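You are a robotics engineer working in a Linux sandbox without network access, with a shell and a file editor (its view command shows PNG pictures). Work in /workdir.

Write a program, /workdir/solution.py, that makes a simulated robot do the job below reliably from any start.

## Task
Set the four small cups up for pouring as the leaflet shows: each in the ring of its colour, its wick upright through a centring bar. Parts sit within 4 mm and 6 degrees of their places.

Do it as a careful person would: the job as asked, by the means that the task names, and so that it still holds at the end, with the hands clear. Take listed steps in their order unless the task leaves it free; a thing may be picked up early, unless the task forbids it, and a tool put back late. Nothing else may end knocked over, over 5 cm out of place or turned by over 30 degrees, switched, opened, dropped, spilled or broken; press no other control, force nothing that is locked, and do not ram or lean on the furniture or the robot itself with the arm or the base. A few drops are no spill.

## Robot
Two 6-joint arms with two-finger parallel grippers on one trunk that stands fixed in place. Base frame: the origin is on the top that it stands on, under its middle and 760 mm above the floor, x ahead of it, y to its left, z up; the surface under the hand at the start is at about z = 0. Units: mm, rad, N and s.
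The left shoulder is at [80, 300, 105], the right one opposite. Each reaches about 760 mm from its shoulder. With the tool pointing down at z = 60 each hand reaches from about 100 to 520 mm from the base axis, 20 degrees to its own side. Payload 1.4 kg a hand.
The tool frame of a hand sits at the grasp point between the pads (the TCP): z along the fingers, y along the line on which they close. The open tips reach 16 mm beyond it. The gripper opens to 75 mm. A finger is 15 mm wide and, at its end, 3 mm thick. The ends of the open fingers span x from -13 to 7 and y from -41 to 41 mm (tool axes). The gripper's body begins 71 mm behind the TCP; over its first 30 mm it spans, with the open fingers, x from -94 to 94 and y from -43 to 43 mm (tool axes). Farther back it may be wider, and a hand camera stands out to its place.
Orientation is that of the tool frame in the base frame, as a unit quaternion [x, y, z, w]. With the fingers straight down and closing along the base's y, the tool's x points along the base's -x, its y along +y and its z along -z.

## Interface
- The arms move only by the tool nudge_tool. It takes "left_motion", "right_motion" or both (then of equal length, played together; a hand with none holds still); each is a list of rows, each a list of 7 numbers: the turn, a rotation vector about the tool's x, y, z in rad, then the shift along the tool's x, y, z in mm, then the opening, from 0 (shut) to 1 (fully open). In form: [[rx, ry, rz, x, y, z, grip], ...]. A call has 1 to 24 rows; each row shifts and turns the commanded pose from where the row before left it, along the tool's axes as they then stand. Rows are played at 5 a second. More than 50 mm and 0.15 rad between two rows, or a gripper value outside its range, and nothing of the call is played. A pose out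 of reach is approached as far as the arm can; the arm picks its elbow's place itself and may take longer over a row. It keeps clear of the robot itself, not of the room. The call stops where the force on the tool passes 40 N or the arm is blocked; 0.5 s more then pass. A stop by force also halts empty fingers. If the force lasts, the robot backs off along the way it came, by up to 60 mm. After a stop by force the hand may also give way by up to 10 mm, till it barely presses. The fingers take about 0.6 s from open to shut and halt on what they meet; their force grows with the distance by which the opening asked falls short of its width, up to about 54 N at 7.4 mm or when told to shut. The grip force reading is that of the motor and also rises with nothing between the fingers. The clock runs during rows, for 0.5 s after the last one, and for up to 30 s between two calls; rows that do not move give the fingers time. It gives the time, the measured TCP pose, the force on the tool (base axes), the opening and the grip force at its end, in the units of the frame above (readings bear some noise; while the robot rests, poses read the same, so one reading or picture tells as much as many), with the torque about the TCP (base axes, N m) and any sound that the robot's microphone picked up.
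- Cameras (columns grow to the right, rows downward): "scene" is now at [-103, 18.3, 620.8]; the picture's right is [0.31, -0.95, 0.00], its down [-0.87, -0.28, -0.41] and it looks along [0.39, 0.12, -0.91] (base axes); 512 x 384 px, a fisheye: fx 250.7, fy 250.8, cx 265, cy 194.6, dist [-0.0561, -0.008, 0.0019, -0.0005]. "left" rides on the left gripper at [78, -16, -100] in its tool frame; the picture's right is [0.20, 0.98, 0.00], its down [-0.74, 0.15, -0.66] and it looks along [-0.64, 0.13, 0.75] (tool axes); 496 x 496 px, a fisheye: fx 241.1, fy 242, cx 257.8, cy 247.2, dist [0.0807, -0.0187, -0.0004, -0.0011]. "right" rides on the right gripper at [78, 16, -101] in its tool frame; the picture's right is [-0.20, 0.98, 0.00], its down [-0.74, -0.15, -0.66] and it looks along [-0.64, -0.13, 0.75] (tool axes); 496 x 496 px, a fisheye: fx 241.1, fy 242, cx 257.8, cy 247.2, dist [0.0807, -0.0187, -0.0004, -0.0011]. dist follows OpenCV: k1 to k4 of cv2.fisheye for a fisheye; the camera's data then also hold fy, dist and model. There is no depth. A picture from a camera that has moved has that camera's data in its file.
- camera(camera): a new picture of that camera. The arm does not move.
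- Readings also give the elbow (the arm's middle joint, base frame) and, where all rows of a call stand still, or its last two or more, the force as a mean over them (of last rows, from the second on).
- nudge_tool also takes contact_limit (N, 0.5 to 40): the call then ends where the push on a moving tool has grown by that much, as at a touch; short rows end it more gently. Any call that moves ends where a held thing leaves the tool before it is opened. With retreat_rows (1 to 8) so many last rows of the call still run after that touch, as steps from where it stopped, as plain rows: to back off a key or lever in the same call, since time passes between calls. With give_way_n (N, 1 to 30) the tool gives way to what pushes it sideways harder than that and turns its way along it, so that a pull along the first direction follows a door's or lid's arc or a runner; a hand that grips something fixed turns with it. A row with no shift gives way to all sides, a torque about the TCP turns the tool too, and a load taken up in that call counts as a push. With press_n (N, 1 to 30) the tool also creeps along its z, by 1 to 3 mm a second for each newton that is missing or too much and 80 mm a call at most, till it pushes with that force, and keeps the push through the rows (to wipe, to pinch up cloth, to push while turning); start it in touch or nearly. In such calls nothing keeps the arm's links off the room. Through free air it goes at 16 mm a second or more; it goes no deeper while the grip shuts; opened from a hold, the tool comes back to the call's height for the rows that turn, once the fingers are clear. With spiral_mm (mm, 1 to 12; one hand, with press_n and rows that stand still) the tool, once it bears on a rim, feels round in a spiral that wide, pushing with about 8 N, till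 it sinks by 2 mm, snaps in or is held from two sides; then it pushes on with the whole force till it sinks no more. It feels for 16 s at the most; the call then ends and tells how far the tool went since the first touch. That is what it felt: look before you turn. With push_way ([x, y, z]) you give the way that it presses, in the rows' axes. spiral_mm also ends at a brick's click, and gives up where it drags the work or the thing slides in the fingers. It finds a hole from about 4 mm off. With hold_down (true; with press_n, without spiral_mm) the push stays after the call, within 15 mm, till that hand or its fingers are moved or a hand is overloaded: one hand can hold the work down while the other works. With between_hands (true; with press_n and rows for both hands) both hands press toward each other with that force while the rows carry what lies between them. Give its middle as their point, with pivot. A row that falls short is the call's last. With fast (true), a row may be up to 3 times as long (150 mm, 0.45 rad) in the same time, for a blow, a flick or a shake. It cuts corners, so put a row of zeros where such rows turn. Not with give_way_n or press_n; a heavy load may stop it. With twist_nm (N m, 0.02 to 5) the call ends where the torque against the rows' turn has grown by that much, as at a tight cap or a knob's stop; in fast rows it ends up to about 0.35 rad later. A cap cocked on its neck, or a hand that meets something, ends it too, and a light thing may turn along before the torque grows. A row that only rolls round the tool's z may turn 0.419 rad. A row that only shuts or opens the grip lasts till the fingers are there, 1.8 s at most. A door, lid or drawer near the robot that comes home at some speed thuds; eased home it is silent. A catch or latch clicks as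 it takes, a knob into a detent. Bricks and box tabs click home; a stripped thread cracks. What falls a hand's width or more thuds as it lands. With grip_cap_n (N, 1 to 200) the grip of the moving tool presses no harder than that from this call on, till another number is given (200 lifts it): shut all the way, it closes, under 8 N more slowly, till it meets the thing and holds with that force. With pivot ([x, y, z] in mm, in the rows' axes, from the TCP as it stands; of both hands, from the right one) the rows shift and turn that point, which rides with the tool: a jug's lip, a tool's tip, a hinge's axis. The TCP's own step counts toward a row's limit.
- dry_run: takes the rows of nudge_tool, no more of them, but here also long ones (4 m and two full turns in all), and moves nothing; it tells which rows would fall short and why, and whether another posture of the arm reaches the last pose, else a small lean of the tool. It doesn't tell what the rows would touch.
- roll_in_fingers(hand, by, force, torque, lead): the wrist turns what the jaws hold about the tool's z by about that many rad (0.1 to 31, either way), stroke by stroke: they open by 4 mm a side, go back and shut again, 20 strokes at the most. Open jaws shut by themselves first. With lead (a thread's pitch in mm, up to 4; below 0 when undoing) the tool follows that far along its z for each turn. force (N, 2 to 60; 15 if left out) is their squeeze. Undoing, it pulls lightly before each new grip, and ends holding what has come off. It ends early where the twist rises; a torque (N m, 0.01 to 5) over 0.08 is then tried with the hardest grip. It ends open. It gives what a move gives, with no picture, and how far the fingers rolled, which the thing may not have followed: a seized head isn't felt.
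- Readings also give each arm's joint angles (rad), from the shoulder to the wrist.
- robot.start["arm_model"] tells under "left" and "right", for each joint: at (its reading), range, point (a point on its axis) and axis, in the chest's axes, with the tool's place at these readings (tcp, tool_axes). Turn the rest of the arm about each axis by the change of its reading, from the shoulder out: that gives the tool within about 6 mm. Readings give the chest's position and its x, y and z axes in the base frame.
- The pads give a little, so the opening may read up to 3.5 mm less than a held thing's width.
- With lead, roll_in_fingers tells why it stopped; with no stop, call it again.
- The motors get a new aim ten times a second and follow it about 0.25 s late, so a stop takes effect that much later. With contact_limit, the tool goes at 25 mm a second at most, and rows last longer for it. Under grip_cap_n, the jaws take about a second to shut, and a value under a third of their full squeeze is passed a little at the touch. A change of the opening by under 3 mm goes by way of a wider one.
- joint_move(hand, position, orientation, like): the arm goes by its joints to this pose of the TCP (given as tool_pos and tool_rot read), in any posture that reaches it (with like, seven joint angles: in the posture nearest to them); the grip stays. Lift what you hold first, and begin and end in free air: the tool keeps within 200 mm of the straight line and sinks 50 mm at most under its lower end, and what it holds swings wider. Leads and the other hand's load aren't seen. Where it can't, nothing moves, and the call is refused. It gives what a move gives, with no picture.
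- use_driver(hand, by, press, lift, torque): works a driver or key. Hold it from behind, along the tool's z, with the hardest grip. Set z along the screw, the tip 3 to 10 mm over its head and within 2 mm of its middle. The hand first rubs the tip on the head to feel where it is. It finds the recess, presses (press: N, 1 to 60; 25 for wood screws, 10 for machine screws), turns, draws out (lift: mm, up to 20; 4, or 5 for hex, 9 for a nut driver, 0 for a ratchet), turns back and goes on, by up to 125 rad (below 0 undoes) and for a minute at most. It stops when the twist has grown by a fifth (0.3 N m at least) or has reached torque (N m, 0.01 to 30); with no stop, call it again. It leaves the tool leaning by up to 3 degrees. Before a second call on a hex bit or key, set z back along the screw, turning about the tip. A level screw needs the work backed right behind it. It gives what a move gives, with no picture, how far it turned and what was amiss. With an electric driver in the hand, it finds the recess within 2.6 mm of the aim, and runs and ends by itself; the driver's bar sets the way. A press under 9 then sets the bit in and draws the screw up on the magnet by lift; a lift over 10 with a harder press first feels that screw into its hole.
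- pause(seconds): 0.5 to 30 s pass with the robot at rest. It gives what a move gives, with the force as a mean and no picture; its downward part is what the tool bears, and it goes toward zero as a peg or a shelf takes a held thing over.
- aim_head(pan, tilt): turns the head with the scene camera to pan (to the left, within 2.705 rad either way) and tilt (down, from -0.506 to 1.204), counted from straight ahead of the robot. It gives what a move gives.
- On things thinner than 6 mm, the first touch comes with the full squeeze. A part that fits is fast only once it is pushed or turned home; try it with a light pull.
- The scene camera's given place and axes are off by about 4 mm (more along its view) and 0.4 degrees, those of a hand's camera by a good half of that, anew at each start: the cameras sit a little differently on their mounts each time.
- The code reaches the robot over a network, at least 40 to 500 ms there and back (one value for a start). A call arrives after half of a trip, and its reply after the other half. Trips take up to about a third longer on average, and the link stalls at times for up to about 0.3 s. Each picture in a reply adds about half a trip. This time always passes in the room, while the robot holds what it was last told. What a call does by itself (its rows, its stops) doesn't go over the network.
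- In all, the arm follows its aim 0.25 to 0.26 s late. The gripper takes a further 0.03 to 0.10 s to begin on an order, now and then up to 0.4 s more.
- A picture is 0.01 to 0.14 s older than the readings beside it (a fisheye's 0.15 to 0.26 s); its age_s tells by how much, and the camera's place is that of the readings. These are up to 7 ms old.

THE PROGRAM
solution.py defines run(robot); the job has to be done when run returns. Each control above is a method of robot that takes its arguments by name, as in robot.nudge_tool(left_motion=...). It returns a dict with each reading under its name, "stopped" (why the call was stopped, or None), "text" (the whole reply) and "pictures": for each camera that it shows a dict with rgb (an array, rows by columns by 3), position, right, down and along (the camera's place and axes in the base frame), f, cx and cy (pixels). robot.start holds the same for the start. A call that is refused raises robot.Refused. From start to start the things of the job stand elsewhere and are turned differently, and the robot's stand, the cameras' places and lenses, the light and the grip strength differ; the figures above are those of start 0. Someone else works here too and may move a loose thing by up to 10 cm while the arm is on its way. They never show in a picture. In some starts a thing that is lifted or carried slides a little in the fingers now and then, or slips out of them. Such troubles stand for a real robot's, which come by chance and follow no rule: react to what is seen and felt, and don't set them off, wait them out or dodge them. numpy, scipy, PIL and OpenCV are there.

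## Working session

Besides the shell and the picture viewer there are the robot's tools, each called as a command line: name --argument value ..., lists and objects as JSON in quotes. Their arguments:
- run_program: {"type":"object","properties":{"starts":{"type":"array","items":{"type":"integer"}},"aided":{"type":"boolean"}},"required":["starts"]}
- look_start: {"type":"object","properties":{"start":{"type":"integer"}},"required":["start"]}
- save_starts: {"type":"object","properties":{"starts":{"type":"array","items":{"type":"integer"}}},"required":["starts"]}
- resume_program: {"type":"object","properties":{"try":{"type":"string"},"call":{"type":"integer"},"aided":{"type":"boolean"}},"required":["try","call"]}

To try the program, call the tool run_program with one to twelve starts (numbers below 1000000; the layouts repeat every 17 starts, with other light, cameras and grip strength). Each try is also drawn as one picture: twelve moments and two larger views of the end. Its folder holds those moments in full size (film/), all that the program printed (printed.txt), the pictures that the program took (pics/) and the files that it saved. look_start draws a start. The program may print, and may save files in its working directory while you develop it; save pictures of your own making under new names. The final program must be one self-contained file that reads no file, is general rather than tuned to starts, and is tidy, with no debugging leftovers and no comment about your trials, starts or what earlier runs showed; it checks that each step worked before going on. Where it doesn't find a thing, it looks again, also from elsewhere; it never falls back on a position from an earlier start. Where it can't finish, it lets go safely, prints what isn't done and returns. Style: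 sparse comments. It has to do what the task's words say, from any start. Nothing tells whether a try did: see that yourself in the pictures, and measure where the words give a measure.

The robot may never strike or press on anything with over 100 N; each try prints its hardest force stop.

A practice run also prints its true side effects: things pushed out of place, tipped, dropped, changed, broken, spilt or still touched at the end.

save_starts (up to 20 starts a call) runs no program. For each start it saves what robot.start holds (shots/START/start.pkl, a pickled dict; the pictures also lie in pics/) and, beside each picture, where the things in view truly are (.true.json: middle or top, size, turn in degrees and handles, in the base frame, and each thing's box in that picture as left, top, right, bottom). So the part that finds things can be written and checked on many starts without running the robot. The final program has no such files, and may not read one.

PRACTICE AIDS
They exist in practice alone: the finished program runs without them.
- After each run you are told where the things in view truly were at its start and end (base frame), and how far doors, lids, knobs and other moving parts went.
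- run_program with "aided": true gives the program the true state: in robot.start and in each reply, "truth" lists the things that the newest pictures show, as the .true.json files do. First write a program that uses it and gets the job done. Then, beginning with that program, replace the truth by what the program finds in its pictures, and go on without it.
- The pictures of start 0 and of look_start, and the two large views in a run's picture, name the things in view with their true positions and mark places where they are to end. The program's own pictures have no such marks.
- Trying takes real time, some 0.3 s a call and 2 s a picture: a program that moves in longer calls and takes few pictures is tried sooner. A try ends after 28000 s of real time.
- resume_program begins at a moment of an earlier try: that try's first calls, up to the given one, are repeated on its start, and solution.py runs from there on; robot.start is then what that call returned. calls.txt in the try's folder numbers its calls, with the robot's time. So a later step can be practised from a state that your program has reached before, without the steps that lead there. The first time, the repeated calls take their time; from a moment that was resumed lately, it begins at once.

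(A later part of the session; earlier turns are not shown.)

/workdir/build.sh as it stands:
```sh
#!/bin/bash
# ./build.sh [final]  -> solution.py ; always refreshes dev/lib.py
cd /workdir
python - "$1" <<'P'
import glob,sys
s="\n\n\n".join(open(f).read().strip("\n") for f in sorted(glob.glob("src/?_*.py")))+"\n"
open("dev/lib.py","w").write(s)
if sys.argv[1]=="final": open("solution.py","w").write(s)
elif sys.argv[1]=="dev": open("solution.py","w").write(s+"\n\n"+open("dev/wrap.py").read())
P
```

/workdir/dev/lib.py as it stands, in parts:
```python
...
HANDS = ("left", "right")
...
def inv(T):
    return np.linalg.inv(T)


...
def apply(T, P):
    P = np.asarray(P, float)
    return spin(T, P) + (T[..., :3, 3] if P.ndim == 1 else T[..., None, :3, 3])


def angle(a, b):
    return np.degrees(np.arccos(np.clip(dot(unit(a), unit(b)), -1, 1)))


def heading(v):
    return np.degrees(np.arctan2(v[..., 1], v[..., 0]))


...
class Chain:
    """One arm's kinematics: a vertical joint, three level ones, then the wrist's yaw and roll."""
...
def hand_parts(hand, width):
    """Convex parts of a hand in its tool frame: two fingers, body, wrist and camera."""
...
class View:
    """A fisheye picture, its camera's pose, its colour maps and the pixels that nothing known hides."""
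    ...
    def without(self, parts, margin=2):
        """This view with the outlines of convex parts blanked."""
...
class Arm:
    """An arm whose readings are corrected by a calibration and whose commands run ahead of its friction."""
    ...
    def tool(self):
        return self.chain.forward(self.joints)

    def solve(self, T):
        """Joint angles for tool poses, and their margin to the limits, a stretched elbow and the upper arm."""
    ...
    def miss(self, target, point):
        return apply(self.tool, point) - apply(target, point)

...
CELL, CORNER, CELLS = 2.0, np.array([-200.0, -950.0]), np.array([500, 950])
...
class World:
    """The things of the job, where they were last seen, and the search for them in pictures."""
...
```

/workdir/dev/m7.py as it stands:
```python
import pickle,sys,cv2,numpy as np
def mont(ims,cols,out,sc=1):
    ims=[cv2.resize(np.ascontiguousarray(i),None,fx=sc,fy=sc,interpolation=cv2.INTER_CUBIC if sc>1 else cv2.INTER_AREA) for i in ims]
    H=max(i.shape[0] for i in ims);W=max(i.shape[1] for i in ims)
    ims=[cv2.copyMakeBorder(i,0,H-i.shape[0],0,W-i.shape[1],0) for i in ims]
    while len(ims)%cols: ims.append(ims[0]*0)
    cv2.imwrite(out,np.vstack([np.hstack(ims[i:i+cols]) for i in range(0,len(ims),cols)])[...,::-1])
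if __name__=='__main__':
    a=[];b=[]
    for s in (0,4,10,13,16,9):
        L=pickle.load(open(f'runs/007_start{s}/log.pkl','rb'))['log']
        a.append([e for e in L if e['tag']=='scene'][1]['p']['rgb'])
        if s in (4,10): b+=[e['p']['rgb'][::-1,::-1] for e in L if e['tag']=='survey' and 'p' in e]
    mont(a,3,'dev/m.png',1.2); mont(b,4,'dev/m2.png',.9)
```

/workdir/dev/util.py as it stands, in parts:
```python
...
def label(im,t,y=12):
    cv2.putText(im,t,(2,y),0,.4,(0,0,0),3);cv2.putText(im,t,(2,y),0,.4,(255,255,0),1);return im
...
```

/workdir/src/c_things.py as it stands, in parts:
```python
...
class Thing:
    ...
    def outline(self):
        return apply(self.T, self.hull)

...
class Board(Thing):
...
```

View /workdir/start0/pics/000_scene.png

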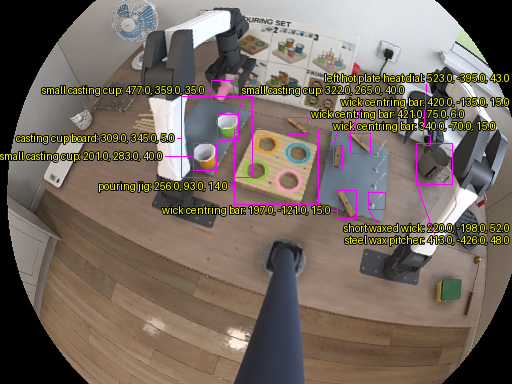

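```bash
cd /workdir; cat > dev/wrap.py <<'E'
# ================= development logging only
import pickle as _pk, time as _tm, traceback as _tb
np.set_printoptions(precision=1, suppress=True, linewidth=200)
_L = dict(calls=[], looks=[], fits=[]); _S = dict(n=0, t=0, job=None, truth=None); _TR = []
_NAMES = {'small casting cup': Cup, 'short waxed wick': Wick, 'wick centring bar': Bar}
def _say(*a): _TR.append(f"[{_S['n']:3d} {_S['t']:5.0f}] " + ' '.join(map(str, a)))
def _strip(r):
    r = dict(r); r['pictures'] = {k: {a: b for a, b in p.items() if a != 'rgb'} for k, p in (r.get('pictures') or {}).items()}
    return r
class _Spy:
    def __init__(s, robot): s.r = robot; s.start = robot.start; s.Refused = robot.Refused
    def __getattr__(s, name):
        f = getattr(s.r, name)
        def call(**k):
            reply = f(**k); _S['n'] += 1; _S['t'] = reply.get('time_s', _S['t']) or 0
            if name == 'camera': _S['truth'] = reply.get('truth')
            _L['calls'].append((name, k, _strip(reply)))
            if reply.get('stopped'): _say('!! STOPPED', reply['stopped'])
            for line in reply.get('text', '').split('\n'):
                if any(w in line.lower() for w in ('sound', 'short', 'heard', 'thud')) and 'waxed' not in line: _say('!! TEXT', line[:200])
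            return reply
        return call
def _tag(t):
    w = _S['job'].world
    return t.name if isinstance(t, (Cup, Jig)) else t.name + str([x for x in (w.wicks, w.bars, w.boards, [t]) if t in x][0].index(t))
def _vs(t, T=None):
    T = t.T if T is None else T
    if T is None: return ''
    c = apply(T, t.middle); s = f'at {c} tilt {angle(T[:3, 2], Z):.0f} yaw {heading(T[:3, 0]):.0f}'
    tr = [x for x in _S['truth'] or [] if _NAMES.get(x['name']) is type(t) or (isinstance(t, Jig) and x['name'] == 'pouring jig')]
    if tr:
        x = min(tr, key=lambda x: np.linalg.norm(np.array(x['centre']) - c))
        s += f" | err {c - x['centre'] - (14 * Z if isinstance(t, Jig) else 0)} true tilt {x.get('tilt')} yaw {x.get('yaw')}"
    return s
def _snap():
    j = _S['job']; w = j.world
    return dict(jig=w.jig.T, boards=[b.T for b in w.boards], loose=[(t.T, t.sure, t.ring) for t in w.loose],
                held=w.loose.index(w.held) if w.held else None, seat=j.seat)
def _hook(cls, name, before=None, after=None):
    f = getattr(cls, name)
    def g(*a, **k):
        if before: before(*a, **k)
        r = f(*a, **k)
        if after: after(r, *a, **k)
        return r
    setattr(cls, name, g)
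_fe = fit_edges
def fit_edges(*a, **k):
    r = _S['fit'] = _fe(*a, **k); return r
def _last(): f = _S.get('fit'); return f'sup {f.support:.2f} seen {f.seen:.2f}' if f else ''
def _desc(p):
    if p.cost == np.inf: return 'no plan'
    q, m = p.arm.solve(p.tool)
    return f"{p.arm.hand} c{p.cost:.1f} {p.tool[:3, 3]} lean {angle(p.tool[:3, 2], -Z):.0f} j6 {np.degrees(q[4]):.0f} j7 {np.degrees(q[5]):.0f} m{m:.2f} final={p.final}"
_hook(Job, '__init__', after=lambda r, s, *a: _S.update(job=s))
_hook(Arm, 'look', after=lambda r, s: _L['looks'].append(dict(n=_S['n'], hand=s.hand, tool=s.tool, mount=s.mount, width=s.width, errors=s.errors, reading=s.reading, command=s.command, truth=_S['truth'], **_snap())))
_hook(Job, 'overview', after=lambda r, s: _L['looks'].append(dict(n=_S['n'], hand='scene', T=r.T, joints=[a.joints for a in s.arms], truth=_S['truth'], **_snap())))
_hook(World, 'track', after=lambda r, s, t, v, *a: _say('   track', _tag(t), bool(r), _last(), _vs(t)))
_hook(World, 'search', after=lambda r, s, t, *a: _say('   search', _tag(t), r, _vs(t) if r else ''))
_hook(World, 'track_jig', after=lambda r, s, v: _say('   jig', r, _last(), _vs(s.jig)))
_hook(Job, 'feel', after=lambda r, s, arm, v: _say('   feel', bool(r), _last(), f'w {arm.width:.1f} seat {s.seat[:3, 3]} z {s.seat[:3, 2] * 100}', _vs(s.world.held, arm.tool @ s.seat)))
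_hook(Job, 'fetch', before=lambda s, pl, p: _say('FETCH', _tag(pl.thing), '->', pl.ring, _desc(p), _vs(pl.thing)))
_hook(Job, 'deliver', before=lambda s: _say('DELIVER'), after=lambda r, s: _say('  => ring', s.planner.thing.ring, 'in jig', apply(inv(s.world.jig.T), s.planner.thing.T[:3, 3])))
_hook(Job, 'approach', after=lambda p, *a: _say('  approached', _desc(p)))
_hook(Job, 'explore', before=lambda s, w, *a: _say('EXPLORE', [_tag(t) for t in w if not t.sure]) if not all(t.sure for t in w) else 0)
_hook(Job, 'recover', before=lambda s, *a: _say('RECOVER', _tb.format_exc().strip().split('\n')[-1]))
_hook(Job, 'calibrate', after=lambda r, s: _say('CALIBRATED', _vs(s.world.jig), '\n', *[a.errors * 1000 for a in s.arms]))
_hook(Arm, 'aim', after=lambda r, s, T, p, *a, **k: _say('   aimed', s.miss(T, p)))
_hook(Arm, 'grip', after=lambda r, s, *a, **k: _say('   grip', a, f'w {s.width:.1f}', 'f', _L['calls'][-1][2].get(s.hand + '_gripper_force')))
_run = run
def run(robot):
    t0 = _tm.process_time()
    try: _run(_Spy(robot))
    except BaseException: print(_tb.format_exc()[-1500:])
    _say('END cpu', _tm.process_time() - t0)
    _L['start'] = _strip(robot.start); _L['end'] = _snap(); _L['clutter'] = np.uint8(_S['job'].world.clutter / 15)
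    _pk.dump(_L, open('log.pkl', 'wb')); open('trace.txt', 'w').write('\n'.join(_TR) + '\n')
E
./build.sh dev; python -c "import solution"; cat runs/007_start3/printed.txt | head; python - <<'E'
import pickle
D=pickle.load(open('runs/007_start3/log.pkl','rb'))
print(D['log'][0].keys())
print(D['start'].keys())
E
```

```text
dict_keys(['h', 'tag', 'p', 'truth', 'qs'])
dict_keys(['stopped', 'text', 'time_s', 'left_tool_pos', 'left_tool_rot', 'left_ft_force', 'left_torque', 'left_width', 'left_gripper_force', 'left_joint angles', 'left_elbow', 'right_tool_pos', 'right_tool_rot', 'right_ft_force', 'right_torque', 'right_width', 'right_gripper_force', 'right_joint angles', 'right_elbow', 'chest position', 'chest axes', 'head pan, tilt', 'truth', 'pictures', 'arm_model'])
```

run_program --starts '[1,5,8,12]' --aided true

```text
start 1: the program ran to its end; ended at 657 s after 279 calls; force stops 0; side effects: wicking cup orange broken; wicking cup green broken; picture: runs/008_start1/film.png
truly, at the start (base frame, mm): pouring jig middle [269.0, -35.0, 14.0], turned -86.0 degrees; small casting cup middle [212.0, 140.0, 40.0], turned -133.0 degrees; short waxed wick middle [220.0, -348.0, 52.0], turned -90.0 degrees; wick centring bar middle [126.0, -182.0, 6.0], turned 84.0 degrees; small casting cup middle [270.0, 252.0, 40.0], turned -50.0 degrees; short waxed wick middle [280.0, -348.0, 52.0], turned -90.0 degrees; wick centring bar middle [280.0, -250.0, 15.0], turned -95.0 degrees; small casting cup middle [403.0, 147.0, 40.0], turned 24.0 degrees; short waxed wick middle [340.0, -348.0, 52.0], turned -90.0 degrees; wick centring bar middle [487.0, -350.0, 6.0], turned 40.0 degrees; small casting cup middle [424.0, 269.0, 40.0], turned 34.0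 degrees; short waxed wick middle [400.0, -348.0, 52.0], turned -90.0 degrees; wick centring bar middle [387.0, -382.0, 15.0], turned 4.0 degrees; wick bar board middle [310.0, -290.0, 5.0], turned -90.0 degrees; craft stick middle [382.0, 415.0, 1.0], turned -66.0 degrees; casting cup board middle [307.0, 186.0, 5.0], turned -91.0 degrees
truly, at the end (base frame, mm): pouring jig middle [269.0, -35.0, 14.0], turned -86.0 degrees; small casting cup middle [214.0, 139.0, 40.0], turned -133.0 degrees; wick centring bar middle [126.0, -182.0, 6.0], turned 84.0 degrees; small casting cup middle [328.0, -78.0, 47.0], turned 168.0 degrees; wick centring bar middle [280.0, -250.0, 15.0], turned -95.0 degrees; small casting cup middle [370.0, 193.0, 40.0], turned 24.0 degrees; wick centring bar middle [487.0, -350.0, 6.0], turned 40.0 degrees; small casting cup middle [235.0, -83.0, 47.0], turned 22.0 degrees; short waxed wick middle [400.0, -348.0, 52.0], turned -90.0 degrees; wick centring bar middle [387.0, -382.0, 15.0], turned 4.0 degrees; sponge middle [25.0, -680.0, 16.0]; craft stick middle [270.0, 435.0, 1.0], turned -92.0 degrees; kitchen scale tare button middle [-36.0, 725.0, 19.0], slid to -0.0 (shut 0.0, open 2.0); craft stick middle [282.0, 424.0, 1.0], turned -91.0 degrees; craft stick middle [297.0, 441.0, 1.0], turned -90.0 degrees; kitchen scale middle [50.0, 780.0, 9.0], turned -90.0 degrees
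truly, parts that move: kitchen scale tare button slides from 0 (shut) to 2 (open) mm: -0 at the start, -0 to -0 on the way, -0 at the end
the pink cup has left the fingers
the pink cup is not where it was
the green cup is not in the fingers
the green cup is not where it was
the orange cup is not in the fingers
the orange cup is not where it was
the bar is not where it was
the blue cup is not where it was
the hand finds no way in
the pink cup is not where it was
the pink cup is not in the fingers
the green cup is not where it was
the green cup is not where it was
not in place: orange cup, blue cup, green cup, pink cup, wick, wick, wick, wick, bar, bar, bar, bar

start 5: the program ran to its end; ended at 109 s after 35 calls; force stops 0; side effects: none; picture: runs/008_start5/film.png
truly, at the start (base frame, mm): pouring jig middle [228.0, 105.0, 14.0], turned -88.0 degrees; small casting cup middle [356.0, 357.0, 40.0], turned -93.0 degrees; short waxed wick middle [226.0, -218.0, 52.0], turned -87.0 degrees; wick centring bar middle [181.0, -112.0, 15.0], turned 67.0 degrees; small casting cup middle [274.0, 270.0, 40.0], turned -120.0 degrees; short waxed wick middle [286.0, -215.0, 52.0], turned -87.0 degrees; wick centring bar middle [294.0, -170.0, 15.0], turned 11.0 degrees; short waxed wick middle [345.0, -211.0, 52.0], turned -87.0 degrees; wick centring bar middle [477.0, -238.0, 6.0], turned -93.0 degrees; small casting cup middle [382.0, 434.0, 40.0], turned 7.0 degrees; short waxed wick middle [405.0, -208.0, 52.0], turned -87.0 degrees; wick centring bar middle [433.0, -75.0, 15.0], turned -161.0 degrees; casting cup board middle [320.0, 347.0, 5.0], turned -90.0 degrees; steel wax pitcher middle [413.0, -426.0, 48.0], turned 60.0 degrees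; left hot plate heat dial middle [523.0, -395.0, 43.0], turned to 210.0 degrees (shut 210.0, open 0.0); wick bar board middle [312.0, -155.0, 5.0], turned -87.0 degrees
truly, at the end (base frame, mm): pouring jig middle [228.0, 105.0, 14.0], turned -88.0 degrees; small casting cup middle [356.0, 357.0, 40.0], turned -93.0 degrees; short waxed wick middle [226.0, -218.0, 52.0], turned -87.0 degrees; wick centring bar middle [181.0, -112.0, 15.0], turned 67.0 degrees; small casting cup middle [274.0, 270.0, 40.0], turned -120.0 degrees; short waxed wick middle [286.0, -215.0, 52.0], turned -87.0 degrees; wick centring bar middle [294.0, -170.0, 15.0], turned 11.0 degrees; small casting cup middle [171.0, 373.0, 36.0], turned -142.0 degrees; short waxed wick middle [345.0, -211.0, 52.0], turned -87.0 degrees; wick centring bar middle [477.0, -238.0, 6.0], turned -93.0 degrees; small casting cup middle [382.0, 434.0, 40.0], turned 7.0 degrees; short waxed wick middle [405.0, -208.0, 52.0], turned -87.0 degrees; wick centring bar middle [433.0, -75.0, 15.0], turned -161.0 degrees; craft stick middle [270.0, 585.0, 1.0], turned -92.0 degrees; craft stick middle [282.0, 574.0, 1.0], turned -91.0 degrees; casting cup board middle [320.0, 347.0, 5.0], turned -90.0 degrees
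truly, parts that move: left hot plate heat dial turns from 210 (shut) to 0 (open) degrees: 210 at the start, 210 to 210 on the way, 210 at the end
no free way for the right arm
not in place: orange cup, blue cup, green cup, pink cup, wick, wick, wick, wick, bar, bar, bar, bar

start 8: the program ran to its end; ended at 116 s after 38 calls; force stops 0; side effects: none; picture: runs/008_start8/film.png
truly, at the start (base frame, mm): pouring jig middle [249.0, 105.0, 14.0], turned -75.0 degrees; small casting cup middle [301.0, 317.0, 40.0], turned 163.0 degrees; short waxed wick middle [223.0, -241.0, 52.0], turned -85.0 degrees; wick centring bar middle [187.0, -174.0, 15.0], turned 82.0 degrees; small casting cup middle [174.0, 447.0, 40.0], turned 11.0 degrees; short waxed wick middle [282.0, -235.0, 52.0], turned -85.0 degrees; wick centring bar middle [308.0, -92.0, 15.0], turned -22.0 degrees; small casting cup middle [403.0, 349.0, 40.0], turned -13.0 degrees; short waxed wick middle [342.0, -230.0, 52.0], turned -85.0 degrees; wick centring bar middle [347.0, -153.0, 15.0], turned -158.0 degrees; small casting cup middle [408.0, 443.0, 40.0], turned -150.0 degrees; short waxed wick middle [402.0, -224.0, 52.0], turned -85.0 degrees; wick centring bar middle [468.0, -269.0, 6.0], turned 46.0 degrees; steel wax pitcher middle [413.0, -426.0, 48.0], turned 60.0 degrees; casting cup board middle [292.0, 382.0, 5.0], turned -91.0 degrees; wick bar board middle [307.0, -175.0, 5.0], turned -85.0 degrees
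truly, at the end (base frame, mm): pouring jig middle [249.0, 105.0, 14.0], turned -75.0 degrees; small casting cup middle [301.0, 317.0, 40.0], turned 163.0 degrees; short waxed wick middle [223.0, -241.0, 52.0], turned -85.0 degrees; wick centring bar middle [187.0, -174.0, 15.0], turned 82.0 degrees; small casting cup middle [174.0, 447.0, 40.0], turned 11.0 degrees; short waxed wick middle [282.0, -235.0, 52.0], turned -85.0 degrees; wick centring bar middle [308.0, -92.0, 15.0], turned -22.0 degrees; small casting cup middle [403.0, 349.0, 40.0], turned -13.0 degrees; short waxed wick middle [342.0, -230.0, 52.0], turned -85.0 degrees; wick centring bar middle [347.0, -153.0, 15.0], turned -158.0 degrees; small casting cup middle [408.0, 443.0, 40.0], turned -150.0 degrees; short waxed wick middle [402.0, -224.0, 52.0], turned -85.0 degrees; wick centring bar middle [468.0, -269.0, 6.0], turned 46.0 degrees; wick bar board middle [307.0, -175.0, 5.0], turned -85.0 degrees; casting cup board middle [292.0, 382.0, 5.0], turned -91.0 degrees; craft stick middle [382.0, 565.0, 1.0], turned -66.0 degrees
truly, parts that move: left hot plate heat dial turns from 210 (shut) to 0 (open) degrees: 210 at the start, 210 to 210 on the way, 210 at the end; kitchen scale tare button slides from 0 (shut) to 2 (open) mm: -0 at the start, -0 to -0 on the way, -0 at the end
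no free way for the right arm
not in place: orange cup, blue cup, green cup, pink cup, wick, wick, wick, wick, bar, bar, bar, bar

start 12: the program ran to its end; ended at 125 s after 40 calls; force stops 0; side effects: none; picture: runs/008_start12/film.png
truly, at the start (base frame, mm): pouring jig middle [238.0, 94.0, 14.0], turned -77.0 degrees; small casting cup middle [235.0, 299.0, 40.0], turned -63.0 degrees; short waxed wick middle [220.0, -198.0, 52.0], turned -90.0 degrees; wick centring bar middle [190.0, -135.0, 15.0], turned 64.0 degrees; small casting cup middle [211.0, 462.0, 36.0], turned -65.0 degrees; short waxed wick middle [280.0, -198.0, 52.0], turned -90.0 degrees; wick centring bar middle [421.0, -68.0, 15.0], turned -66.0 degrees; small casting cup middle [403.0, 279.0, 40.0], turned 174.0 degrees; short waxed wick middle [340.0, -198.0, 52.0], turned -90.0 degrees; wick centring bar middle [505.0, -139.0, 6.0], turned -168.0 degrees; small casting cup middle [384.0, 388.0, 40.0], turned 28.0 degrees; short waxed wick middle [400.0, -198.0, 52.0], turned -90.0 degrees; wick centring bar middle [482.0, -240.0, 6.0], turned -58.0 degrees; steel wax pitcher middle [413.0, -426.0, 48.0], turned 60.0 degrees; casting cup board middle [311.0, 344.0, 5.0], turned -90.0 degrees; left hot plate heat dial middle [523.0, -395.0, 43.0], turned to 210.0 degrees (shut 210.0, open 0.0)
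truly, at the end (base frame, mm): pouring jig middle [238.0, 94.0, 14.0], turned -77.0 degrees; small casting cup middle [235.0, 299.0, 40.0], turned -63.0 degrees; short waxed wick middle [220.0, -198.0, 52.0], turned -90.0 degrees; wick centring bar middle [190.0, -135.0, 15.0], turned 64.0 degrees; small casting cup middle [211.0, 462.0, 36.0], turned -65.0 degrees; short waxed wick middle [280.0, -198.0, 52.0], turned -90.0 degrees; wick centring bar middle [421.0, -68.0, 15.0], turned -66.0 degrees; small casting cup middle [403.0, 279.0, 40.0], turned 174.0 degrees; short waxed wick middle [340.0, -198.0, 52.0], turned -90.0 degrees; wick centring bar middle [505.0, -139.0, 6.0], turned -168.0 degrees; small casting cup middle [384.0, 388.0, 40.0], turned 28.0 degrees; short waxed wick middle [400.0, -198.0, 52.0], turned -90.0 degrees; wick centring bar middle [482.0, -240.0, 6.0], turned -58.0 degrees; wick bar board middle [310.0, -140.0, 5.0], turned -90.0 degrees; casting cup board middle [311.0, 344.0, 5.0], turned -90.0 degrees; craft stick middle [382.0, 565.0, 1.0], turned -66.0 degrees
truly, parts that move: left hot plate heat dial turns from 210 (shut) to 0 (open) degrees: 210 at the start, 210 to 210 on the way, 210 at the end
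no free way for the right arm
not in place: orange cup, blue cup, green cup, pink cup, wick, wick, wick, wick, bar, bar, bar, bar
```

```bash
cd /workdir; cut -c1-190 runs/008_start1/trace.txt | head -120
```

```text
[  6    14]    search orange cup True at [210.6 140.   40. ] tilt 0 yaw -151 | err [-1.4 -0.  -0. ] true tilt 0 yaw -133.0
[  6    14]    search blue cup True at [266.3 251.6  40.1] tilt 0 yaw -13 | err [-3.7 -0.4  0.1] true tilt 0 yaw -50.0
[  6    14]    search green cup True at [401.2 149.   40.1] tilt 0 yaw 174 | err [-1.8  2.   0.1] true tilt 0 yaw 24.0
[  6    14]    search pink cup True at [420.2 270.1  40.1] tilt 0 yaw 42 | err [-3.8  1.1  0.1] true tilt 0 yaw 34.0
[ 43   130] CALIBRATED at [267.1 -32.8  28.3] tilt 0 yaw -86 | err [-1.9  2.2  0.3] true tilt 0 yaw -86.0 
 [[ -19.7    6.4   10.1   36.3   28.8   24.8]
 [  -0.    -0.3   -2.2   22.1   -2.4    0.3]
 [-263.4  -25.1   30.7  -27.8 -176.1 -212. ]] [[   7.9    3.9    2.1    4.7    5.1   -8.2]
 [  -0.    -0.4   -5.1    6.3    6.2   -0. ]
 [-212.2  -58.4   77.9  -68.8 -174.8 -220. ]]
[ 43   130] EXPLORE ['wick0', 'wick1', 'wick2', 'wick3', 'bar0', 'bar1', 'bar2', 'bar3']
[ 45   134]    track board0 False sup 0.40 seen 0.68 at [ 311.7 -288.4    9. ] tilt 0 yaw -89
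[ 45   134]    search wick0 True at [ 219.6 -352.3   52.5] tilt 1 yaw 68 | err [-0.4 -4.3  0.5] true tilt 0 yaw -90.0
[ 45   134]    search wick1 True at [ 279.  -351.2   52.5] tilt 1 yaw 44 | err [-1.  -3.2  0.5] true tilt 0 yaw -90.0
[ 45   134]    search wick2 True at [ 431.1 -345.3   52.4] tilt 30 yaw -40 | err [31.1  2.7  0.4] true tilt 0 yaw -90.0
[ 45   134]    search wick3 True at [ 404.6 -755.6   45.5] tilt 14 yaw -160 | err [   4.6 -407.6   -6.5] true tilt 0 yaw -90.0
[ 45   134]    search bar0 True at [ 278.3 -253.3   11.9] tilt 0 yaw 86 | err [-1.7 -3.3 -3.1] true tilt 0 yaw -95.0
[ 45   134]    search bar1 True at [ 389.1 -384.2   13.4] tilt 0 yaw 5 | err [ 2.1 -2.2 -1.6] true tilt 0 yaw 4.0
[ 45   134]    search bar2 True at [301.2 -54.4  49.9] tilt 85 yaw 59 | err [ 21.2 195.6  34.9] true tilt 0 yaw -95.0
[ 45   134]    search bar3 True at [ 492.1 -164.5   11.1] tilt 14 yaw 32 | err [  5.1 185.5   5.1] true tilt 0 yaw 40.0
[ 45   134] FETCH pink cup -> pink left c0.3 [414.  273.   55.6] lean 8 j6 90 j7 2 m0.54 final=False at [417.1 272.9  40.1] tilt 0 yaw 42 | err [-6.9  3.9  0.1] true tilt 0 yaw 34.0
[ 49   154]    track pink cup True sup 0.68 seen 1.00 at [416.3 278.9  36.8] tilt 0 yaw 36 | err [-7.7  9.9 -3.2] true tilt 0 yaw 34.0
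[ 49   154]    track board1 False sup 0.28 seen 0.29 at [300.7 188.    8.9] tilt 0 yaw -91
[ 49   154]    track green cup True sup 0.72 seen 1.00 at [395.4 158.5  39.4] tilt 0 yaw 179 | err [-7.6 11.5 -0.6] true tilt 0 yaw 24.0
[ 51   157]    track pink cup True sup 0.74 seen 1.00 at [415.6 279.4  37. ] tilt 0 yaw 36 | err [-8.4 10.4 -3. ] true tilt 0 yaw 34.0
[ 51   157]    track board1 False sup 0.35 seen 0.25 at [300.7 188.    8.9] tilt 0 yaw -91
[ 51   157]    track green cup True sup 0.69 seen 1.00 at [395.4 157.7  37.4] tilt 1 yaw -175 | err [-7.6 10.7 -2.6] true tilt 0 yaw 24.0
[ 51   157]   approached left c0.4 [412.7 279.8  52.5] lean 7 j6 90 j7 -6 m0.54 final=False
[ 54   162]    aimed [-0.5 -1.2  0.1]
[ 58   168]    aimed [ 0.9 -0.7  5.4]
[ 59   170]    grip (0, 0) w 49.3 f 4.4
[ 60   173] DELIVER
[ 61   173]    feel True sup 0.38 seen 0.57 w 42.5 seat [-8.6  3.2 63.9] z [ -4.7  -0.7 -99.9] at [427.9 279.9  68.8] tilt 6 yaw 40 | err [  4.9   9.9 -12.2] true tilt 0 yaw 35.0
[ 63   178]    feel True sup 0.35 seen 0.59 w 42.5 seat [-8.5  3.4 63.7] z [ -4.8  -0.7 -99.9] at [222.2 -89.3 134.3] tilt 9 yaw -10 | err [  9.2 -10.3  -7.7] true tilt 3 yaw -16.0
[ 63   178]    jig True sup 0.76 seen 0.92 at [266.4 -34.7  29.1] tilt 0 yaw -86 | err [-2.6  0.3  1.1] true tilt 0 yaw -86.0
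[ 63   178]    track bar2 False sup 0.17 seen 1.00 at [300.6 -56.4  50.5] tilt 85 yaw 59 | err [ 20.6 193.6  35.5] true tilt 0 yaw -95.0
[ 65   181]    feel False sup 0.29 seen 0.61 w 42.5 seat [-8.5  3.4 63.7] z [ -4.8  -0.7 -99.9] at [221.2 -87.4  75.7] tilt 1 yaw -11 | err [  8.2  -8.4 -10.3] true tilt 5 yaw -17.0
[ 65   181] RECOVER <run_path>.Setback: the pink cup has left the fingers
[ 66   181]    feel False sup 0.30 seen 0.59 w 42.5 seat [-8.5  3.4 63.7] z [ -4.8  -0.7 -99.9] at [221.2 -87.4  75.7] tilt 1 yaw -11 | err [  8.2  -8.4 -10.3] true tilt 5 yaw -17.0
[ 67   183]    grip (75.0, 75.0) w 75.0 f 0.2
[ 68   185] EXPLORE ['pink cup']
[ 70   189]    track bar2 False sup 0.13 seen 1.00 at [300.6 -56.4  50.5] tilt 85 yaw 59 | err [ 20.6 193.6  35.5] true tilt 0 yaw -95.0
[ 70   189]    search pink cup False 
[ 72   193]    track board1 True sup 0.71 seen 0.27 at [300.9 192.9   8.6] tilt 0 yaw -90
[ 72   193]    track orange cup True sup 0.57 seen 1.00 at [205.6 141.7  38.5] tilt 0 yaw -150 | err [-6.4  1.7 -1.5] true tilt 0 yaw -133.0
[ 72   193]    track green cup True sup 0.68 seen 1.00 at [398.2 154.4  39.5] tilt 1 yaw -174 | err [-4.8  7.4 -0.5] true tilt 0 yaw 24.0
[ 72   193]    search pink cup False 
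[ 74   198]    track bar0 False sup 0.24 seen 1.00 at [ 278.3 -253.3   11.9] tilt 0 yaw 86 | err [-1.7 -3.3 -3.1] true tilt 0 yaw -95.0
[ 74   198]    track bar2 False sup 0.17 seen 1.00 at [300.6 -56.4  50.5] tilt 85 yaw 59 | err [ 20.6 193.6  35.5] true tilt 0 yaw -95.0
[ 74   198]    search pink cup False 
[ 76   202]    track board0 False sup 0.22 seen 0.79 at [ 311.7 -288.4    9. ] tilt 0 yaw -89
[ 76   202]    track wick0 False sup 0.39 seen 1.00 at [ 219.6 -352.3   52.5] tilt 1 yaw 68 | err [-0.4 -4.3  0.5] true tilt 0 yaw -90.0
[ 76   202]    track wick1 False sup 0.42 seen 1.00 at [ 279.  -351.2   52.5] tilt 1 yaw 44 | err [-1.  -3.2  0.5] true tilt 0 yaw -90.0
[ 76   202]    track bar0 False sup 0.28 seen 1.00 at [ 278.3 -253.3   11.9] tilt 0 yaw 86 | err [-1.7 -3.3 -3.1] true tilt 0 yaw -95.0
[ 76   202]    search pink cup True at [255.2 -95.9  55.4] tilt 85 yaw 58 | err [21.2 -6.9  8.4] true tilt 46 yaw 14.0
[ 76   202] FETCH pink cup -> pink left c3.6 [264.6 -80.5  55. ] lean 40 j6 54 j7 -63 m0.75 final=False at [255.2 -95.9  55.4] tilt 85 yaw 58 | err [21.2 -6.9  8.4] true tilt 46 yaw 14.0
[ 78   206]    track pink cup False sup 0.07 seen 0.92 at [255.2 -95.9  55.4] tilt 85 yaw 58 | err [21.2 -6.9  8.4] true tilt 46 yaw 14.0
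[ 78   206]    search pink cup True at [231.7 -90.8  45.5] tilt 46 yaw -34 | err [-2.3 -1.8 -1.5] true tilt 46 yaw 14.0
[ 78   206]    track bar0 True sup 0.77 seen 1.00 at [ 281.5 -253.2   15.2] tilt 0 yaw 86 | err [ 1.5 -3.2  0.2] true tilt 0 yaw -95.0
[ 78   206]    track bar2 False sup 0.17 seen 0.70 at [300.6 -56.4  50.5] tilt 85 yaw 59 | err [ 20.6 193.6  35.5] true tilt 0 yaw -95.0
[ 83   225]    track pink cup False sup 0.43 seen 1.00 at [231.7 -90.8  45.5] tilt 46 yaw -34 | err [-2.3 -1.8 -1.5] true tilt 46 yaw 14.0
[ 83   225]    search pink cup False 
[ 83   225] RECOVER <run_path>.Setback: the pink cup is not where it was
[ 84   228] EXPLORE ['pink cup']
[ 87   235]    track orange cup True sup 0.79 seen 1.00 at [207.6 144.2  41.2] tilt 0 yaw -150 | err [-4.4  4.2  1.2] true tilt 0 yaw -133.0
[ 87   235]    track bar0 True sup 0.69 seen 1.00 at [ 282.7 -247.3   15.2] tilt 0 yaw 86 | err [2.7 2.7 0.2] true tilt 0 yaw -95.0
[ 87   235]    track bar2 False sup 0.11 seen 1.00 at [300.6 -56.4  50.5] tilt 85 yaw 59 | err [ 20.6 193.6  35.5] true tilt 0 yaw -95.0
[ 87   235]    search pink cup True at [232.5 -86.5  47.2] tilt 47 yaw -35 | err [-1.5  2.5  0.2] true tilt 46 yaw 14.0
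[ 87   235] FETCH green cup -> green left c0.3 [395.6 155.4  54.5] lean 15 j6 90 j7 -0 m0.69 final=False at [398.2 154.4  39.5] tilt 1 yaw -174 | err [-4.8  7.4 -0.5] true tilt 0 yaw 24.0
[ 91   249]    track green cup True sup 0.69 seen 1.00 at [399.  155.1  37.9] tilt 0 yaw -174 | err [-4.   8.1 -2.1] true tilt 0 yaw 24.0
[ 91   249]    track board1 True sup 0.83 seen 0.39 at [301.  193.    8.1] tilt 0 yaw -91
[ 91   249]    track bar2 False sup 0.13 seen 0.69 at [300.6 -56.4  50.5] tilt 85 yaw 59 | err [ 20.6 193.6  35.5] true tilt 0 yaw -95.0
[ 93   252]    track green cup False sup 0.05 seen 1.00 at [399.  155.1  37.9] tilt 0 yaw -174 | err [ 28.  -37.9  -2.1] true tilt 0 yaw 23.0
[ 93   252]    search green cup True at [366.5 201.   37. ] tilt 0 yaw -66 | err [-4.5  8.  -3. ] true tilt 0 yaw 23.0
[ 93   252]    track board1 True sup 0.65 seen 0.41 at [301.5 193.6   7.3] tilt 0 yaw -91
[ 93   252]    track bar2 False sup 0.15 seen 0.38 at [300.6 -56.4  50.5] tilt 85 yaw 59 | err [ 20.6 193.6  35.5] true tilt 0 yaw -95.0
[ 95   256]    track green cup True sup 0.70 seen 1.00 at [364.1 201.6  36.6] tilt 0 yaw -65 | err [-6.9  8.6 -3.4] true tilt 0 yaw 23.0
[ 95   256]    track board1 True sup 0.77 seen 0.46 at [298.4 194.5   6.6] tilt 0 yaw -91
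[ 95   256]    track blue cup False sup 0.92 seen 0.39 at [263.3 253.5  40.1] tilt 0 yaw -13 | err [-6.7  1.5  0.1] true tilt 0 yaw -50.0
[ 95   256]    track bar2 False sup 0.11 seen 0.73 at [300.6 -56.4  50.5] tilt 85 yaw 59 | err [ 20.6 193.6  35.5] true tilt 0 yaw -95.0
[ 97   258]    track green cup True sup 0.75 seen 1.00 at [365.1 200.   36.7] tilt 1 yaw -65 | err [-5.9  7.  -3.3] true tilt 0 yaw 23.0
[ 97   258]    track board1 True sup 0.76 seen 0.38 at [300.2 193.1   6.1] tilt 0 yaw -91
[ 97   258]    track blue cup True sup 0.92 seen 0.48 at [262.  257.7  37.5] tilt 0 yaw -13 | err [-8.   5.7 -2.5] true tilt 0 yaw -50.0
[ 97   258]    track bar2 False sup 0.23 seen 0.33 at [300.6 -56.4  50.5] tilt 85 yaw 59 | err [ 20.6 193.6  35.5] true tilt 0 yaw -95.0
[ 97   258]   approached left c0.4 [362.5 200.8  51.8] lean 15 j6 90 j7 -2 m0.74 final=False
[100   263]    aimed [-0.7  0.8 -1.6]
[101   265]    aimed [ 0.2  0.8 -0.2]
[102   268]    grip (0, 0) w 47.0 f 7.2
[103   271] !! TEXT heard: crack
[103   271] DELIVER
[104   271]    feel False sup 0.33 seen 0.48 w 39.5 seat [ 8.6  0.1 44.6] z [-25.8  -0.3 -96.6] at [366.1 201.   79.9] tilt 1 yaw -65 | err [-3.9  8.  -2.1] true tilt 1 yaw 24.0
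[104   271] RECOVER <run_path>.Setback: the green cup is not in the fingers
[105   271]    feel False sup 0.21 seen 0.52 w 39.5 seat [ 8.6  0.1 44.6] z [-25.8  -0.3 -96.6] at [366.1 201.   79.9] tilt 1 yaw -65 | err [-3.9  8.  -2.1] true tilt 1 yaw 24.0
[106   273]    grip (75.0, 75.0) w 75.2 f 0.0
[107   275] EXPLORE ['green cup']
[109   278]    track board1 True sup 0.54 seen 0.48 at [304.5 193.3   6.6] tilt 0 yaw -91
[109   278]    track orange cup True sup 0.64 seen 0.56 at [208.4 142.8  37.8] tilt 0 yaw -150 | err [-3.6  2.8 -2.2] true tilt 0 yaw -133.0
[109   278]    track blue cup True sup 0.73 seen 0.93 at [263.7 257.8  39.9] tilt 1 yaw -13 | err [-6.3  5.8 -0.1] true tilt 0 yaw -50.0
[109   278]    search green cup False 
[111   283]    track board1 True sup 0.53 seen 0.77 at [299.5 194.6   6. ] tilt 0 yaw -91
[111   283]    track orange cup True sup 0.70 seen 0.80 at [204.2 144.   35.7] tilt 0 yaw -150 | err [-7.8  4.  -4.3] true tilt 0 yaw -133.0
[111   283]    track blue cup True sup 0.67 seen 1.00 at [260.3 257.8  36.4] tilt 1 yaw -5 | err [-9.7  5.8 -3.6] true tilt 0 yaw -50.0
[111   283]    search green cup True at [362.8 197.1  34.8] tilt 1 yaw 73 | err [-7.2  4.1 -5.2] true tilt 0 yaw 24.0
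[111   283] FETCH green cup -> green left c0.3 [359.9 197.8  50.2] lean 8 j6 91 j7 2 m0.60 final=False at [362.8 197.1  34.8] tilt 1 yaw 73 | err [-7.2  4.1 -5.2] true tilt 0 yaw 24.0
[113   288]    track green cup False sup 0.29 seen 1.00 at [362.8 197.1  34.8] tilt 1 yaw 73 | err [-7.2  4.1 -5.2] true tilt 0 yaw 24.0
[113   288]    search green cup False 
[113   288] RECOVER <run_path>.Setback: the green cup is not where it was
[114   292] EXPLORE ['green cup']
[116   294]    track board1 True sup 0.55 seen 0.61 at [306.6 193.2   6.8] tilt 0 yaw -91
[116   294]    track orange cup True sup 0.52 seen 0.94 at [208.9 141.5  36.5] tilt 0 yaw -150 | err [-3.1  1.5 -3.5] true tilt 0 yaw -133.0
[116   294]    track blue cup True sup 0.67 seen 1.00 at [264.8 257.8  39.6] tilt 1 yaw -5 | err [-5.2  5.8 -0.4] true tilt 0 yaw -50.0
[116   294]    search green cup False 
[118   298]    track board1 True sup 0.47 seen 0.45 at [308.  190.5   6.9] tilt 0 yaw -90
[118   298]    track bar2 False sup 0.22 seen 0.43 at [300.6 -56.4  50.5] tilt 85 yaw 59 | err [ 20.6 193.6  35.5] true tilt 0 yaw -95.0
[118   298]    search green cup False 
[120   301]    track board1 False sup 0.39 seen 0.80 at [308.  190.5   6.9] tilt 0 yaw -90
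[120   301]    track orange cup True sup 0.57 seen 1.00 at [200.8 143.7  37.5] tilt 0 yaw -150 | err [-11.2   3.7  -2.5] true tilt 0 yaw -133.0
[120   301]    track blue cup True sup 0.68 seen 1.00 at [257.3 257.6  38.4] tilt 1 yaw -5 | err [-12.7   5.6  -1.6] true tilt 0 yaw -50.0
[120   301]    search green cup True at [358.5 203.   37.9] tilt 0 yaw 94 | err [-11.5  10.   -2.1] true tilt 0 yaw 24.0
[120   301] FETCH orange cup -> orange left c0.3 [198.7 145.8  53.4] lean 0 j6 90 j7 3 m0.50 final=False at [200.8 143.7  37.5] tilt 0 yaw -150 | err [-11.2   3.7  -2.5] true tilt 0 yaw -133
```

View /workdir/runs/008_start1/film.png

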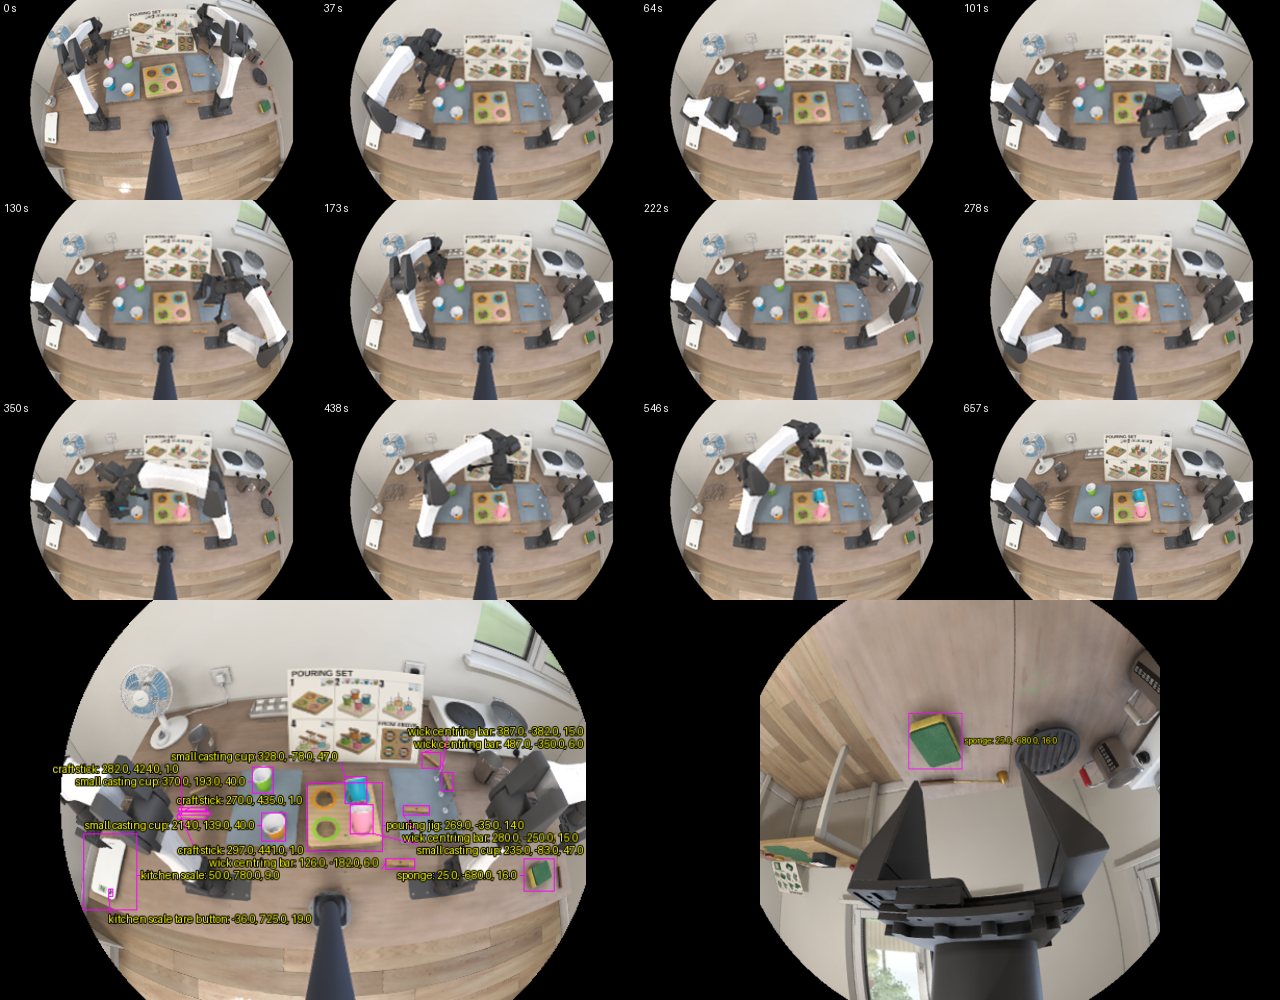

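```bash
cd /workdir; cat > dev/rl.py <<'E'
from util import *
import os
class Run:
    def __init__(s,name):
        s.dir=glob.glob(f'/workdir/runs/{name}')[0]; s.L=pickle.load(open(s.dir+'/log.pkl','rb'))
        s.calls=s.L['calls']; s.looks={l['n']:l for l in s.L['looks']}; s.start=s.L['start']
    def pic(s,n):
        name,k,r=s.calls[n-1]; c=k['camera']; p=dict(r['pictures'][c])
        p['rgb']=cv2.imread(f'{s.dir}/pics/{n:03d}_{c}.png')[...,::-1].copy(); return p
    def views(s,n):
        l=s.looks[n]
        if l['hand']=='scene':
            v=View(s.pic(n),l['T']); R=type('R',(),dict(start=s.start))
            return v,v.without([P for h,q in zip(HANDS,l['joints']) for P in Arm(R,h).outline(q)])
        v=View(s.pic(n),l['tool']@l['mount'])
        return v,v.without([apply(l['tool'],P) for P in hand_parts(l['hand'],l['width'])[:4]],3)
    def world(s,n):
        l=s.looks[n] if n else s.L['end']; W=World([Chain(s.start,h).base for h in HANDS]); W.jig.T=l['jig']
        for T in l['boards']: b=Board(); b.T=T; W.boards.append(b)
        for t,x in zip(W.loose,l['loose']): t.T,t.sure,t.ring=x[:3]
        W.held=None if l['held'] is None else W.loose[l['held']]
        W.clutter=np.float32(s.L['clutter'])*15; W.depth=CELL*cv2.distanceTransform(np.uint8(W.clutter>0),cv2.DIST_L2,3)
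        return W
    def img(s,n):
        im=s.pic(n)['rgb']; return label(np.ascontiguousarray(im[::-1,::-1] if im.shape[0]==496 else im),str(n),20)
if __name__=='__main__':
    r=Run(sys.argv[1]); ns=list(map(int,sys.argv[2:])); mont([r.img(n) for n in ns],min(len(ns),3),'/workdir/dev/m.png',1 if len(ns)<7 else .8)
E
cd dev; python rl.py 008_start1 51 61 63 65 97 104; grep -n "grip\|feel\|TEXT" ../runs/008_start1/trace.txt | cut -c1-120; python - <<'E'
from rl import *
r=Run('008_start1')
for n in (58,59,60,61,62,63,102,103):
    c=r.calls[n-1]; print(n,c[0],c[2].get('left_width'),c[2].get('left_gripper_force'),c[2].get('left_ft_force'))
print(r.calls[58][2]['text'][:1500])
E
```

```text
31:[ 59   170]    grip (0, 0) w 49.3 f 4.4
33:[ 61   173]    feel True sup 0.38 seen 0.57 w 42.5 seat [-8.6  3.2 63.9] z [ -4.7  -0.7 -99.9] at [427.9 279.9  68.8]
34:[ 63   178]    feel True sup 0.35 seen 0.59 w 42.5 seat [-8.5  3.4 63.7] z [ -4.8  -0.7 -99.9] at [222.2 -89.3 134.3]
37:[ 65   181]    feel False sup 0.29 seen 0.61 w 42.5 seat [-8.5  3.4 63.7] z [ -4.8  -0.7 -99.9] at [221.2 -87.4  75.7
39:[ 66   181]    feel False sup 0.30 seen 0.59 w 42.5 seat [-8.5  3.4 63.7] z [ -4.8  -0.7 -99.9] at [221.2 -87.4  75.7
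40:[ 67   183]    grip (75.0, 75.0) w 75.0 f 0.2
88:[102   268]    grip (0, 0) w 47.0 f 7.2
89:[103   271] !! TEXT heard: crack
91:[104   271]    feel False sup 0.33 seen 0.48 w 39.5 seat [ 8.6  0.1 44.6] z [-25.8  -0.3 -96.6] at [366.1 201.   79.9
93:[105   271]    feel False sup 0.21 seen 0.52 w 39.5 seat [ 8.6  0.1 44.6] z [-25.8  -0.3 -96.6] at [366.1 201.   79.9
94:[106   273]    grip (75.0, 75.0) w 75.2 f 0.0
132:[127   315]    grip (0, 0) w 47.5 f 5.9
133:[128   317] !! TEXT heard: crack
135:[129   317]    feel False sup 0.29 seen 0.51 w 40.8 seat [-2.9  0.2 46. ] z [  -0.5   -0.7 -100. ] at [209.  141.1  
137:[130   317]    feel False sup 0.29 seen 0.51 w 40.8 seat [-2.9  0.2 46. ] z [  -0.5   -0.7 -100. ] at [209.  141.1  
138:[131   320]    grip (75.0, 75.0) w 74.7 f 0.1
189:[171   425]    grip (0, 0) w 48.9 f 12.6
191:[173   427]    feel True sup 0.39 seen 0.51 w 42.4 seat [-10.8   3.8  57.8] z [ -3.3  -0.6 -99.9] at [272.7 259.7  6
192:[175   433]    feel True sup 0.39 seen 0.59 w 42.4 seat [-12.7   4.5  81.3] z [-18.6   3.6 -98.2] at [280.4 244.1  9
195:[177   438]    feel True sup 0.40 seen 0.67 w 42.4 seat [-14.6   5.7  82.1] z [-16.5   2.  -98.6] at [316.1 -83.1 12
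198:[179   441]    feel True sup 0.27 seen 0.74 w 42.4 seat [-15.4   6.3  82. ] z [-15.5   1.2 -98.8] at [316.5 -76.2  6
205:[187   453]    grip (75.0, 75.0) w 75.1 f 0.1
206:[189   456]    grip (75.0,) w 75.1 f 0.1
246:[214   502]    grip (0, 0) w 48.1 f 9.5
248:[216   504]    feel True sup 0.38 seen 0.52 w 42.2 seat [-12.8  -0.6  56.1] z [  4.8  -1.9 -99.9] at [323.4 -42.8  7
249:[218   507]    feel True sup 0.34 seen 0.52 w 42.2 seat [-19.9  -5.   70.1] z [  3.4  -1.6 -99.9] at [331.4 -67.4 11
257:[220   510]    feel True sup 0.43 seen 0.66 w 42.2 seat [-22.7  -5.3  80.4] z [  -0.7   -2.6 -100. ] at [326.6 -69.8
263:[222   512]    feel True sup 0.33 seen 0.72 w 42.2 seat [-23.6  -4.2  79.1] z [  1.4  -4.5 -99.9] at [313.3 -81.7  7
273:[227   520]    grip (75.0, 75.0) w 75.4 f 0.1
274:[229   523]    grip (75.0,) w 75.4 f 0.0
306:[253   590]    grip (0, 0) w 45.9 f 5.2
308:[255   593]    feel False sup 0.31 seen 0.61 w 40.7 seat [-37.8   0.2  31.4] z [ 71.   -0.3 -70.4] at [227.8 -89.   
310:[256   593]    feel True sup 0.27 seen 0.57 w 40.7 seat [-40.8  -5.8  66.5] z [ 49.2   7.3 -86.7] at [217.9 -82.7  6
311:[258   596]    grip (75.0, 75.0) w 74.7 f 0.1
58 nudge_tool 75.0 0.2 [-1.8, 0.5, 0.2]
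59 nudge_tool 49.3 4.4 [-1.7, 1.9, 0.7]
60 nudge_tool 42.5 7.6 [0.8, 0.5, -2.7]
61 camera None None None
62 nudge_tool 42.5 7.6 [-2.0, 6.8, -3.4]
63 camera None None None
102 nudge_tool 47.0 7.2 [-1.0, 0.5, 2.8]
103 nudge_tool 39.5 14.4 [-0.3, -0.7, -2.0]
time_s: 170.3
left_tool_pos: [424.3, 267.5, 61.9]
left_tool_rot: [0.103, 0.99, -0.014, 0.096]
left_ft_force: [-1.7, 1.9, 0.7]
left_mean force: [-2.04, 0.76, -0.06]
left_torque: [-0.03, -0.06, -0.03]
left_width: 49.3
left_gripper_force: 4.4
left_joint angles: [0.089, 0.367, 0.0, 1.625, 0.958, 1.539, -0.115]
left_elbow: [174.9, 290.7, 350.8]
right_tool_pos: [75.7, -551.9, 217.2]
right_tool_rot: [0.673, 0.718, -0.123, 0.132]
right_ft_force: [0.1, 2.8, -2.9]
right_mean force: [0.04, 2.0, -2.37]
right_torque: [-0.06, -0.04, 0.05]
right_width: 74.9
right_gripper_force: 0.0
right_joint angles: [-1.51, -0.176, 0.0, 1.613, 1.344, 1.569, -0.003]
right_elbow: [58.6, -273.0, 365.7]
left joints allow a turn about the tool's z of: [1.92, -2.269]
chest position: [0.1, -0.2, 104.9]
chest axes: [[1.0, 0.0, 0.0], [0.0, 1.0, 0.0], [0.0, 0.0, 1.0]]
head pan, tilt: [0.0, 1.0][ WARN:0@1.235] global loadsave.cpp:275 findDecoder imread_('/workdir/runs/008_start1/pics/051_left.png'): can't open/read file: check file path/integrity
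Traceback (most recent call last):
  File "/workdir/dev/rl.py", line 27, in <module>
    r=Run(sys.argv[1]); ns=list(map(int,sys.argv[2:])); mont([r.img(n) for n in ns],min(len(ns),3),'/workdir/dev/m.png',1 if len(ns)<7 else .8)
                                                              ~~~~~^^^
  File "/workdir/dev/rl.py", line 25, in img
    im=s.pic(n)['rgb']; return label(np.ascontiguousarray(im[::-1,::-1] if im.shape[0]==496 else im),str(n),20)
       ~~~~~^^^
  File "/workdir/dev/rl.py", line 9, in pic
    p['rgb']=cv2.imread(f'{s.dir}/pics/{n:03d}_{c}.png')[...,::-1].copy(); return p
             ~~~~~~~~~~~~~~~~~~~~~~~~~~~~~~~~~~~~~~~~~~~^^^^^^^^^^
TypeError: 'NoneType' object is not subscriptable
```

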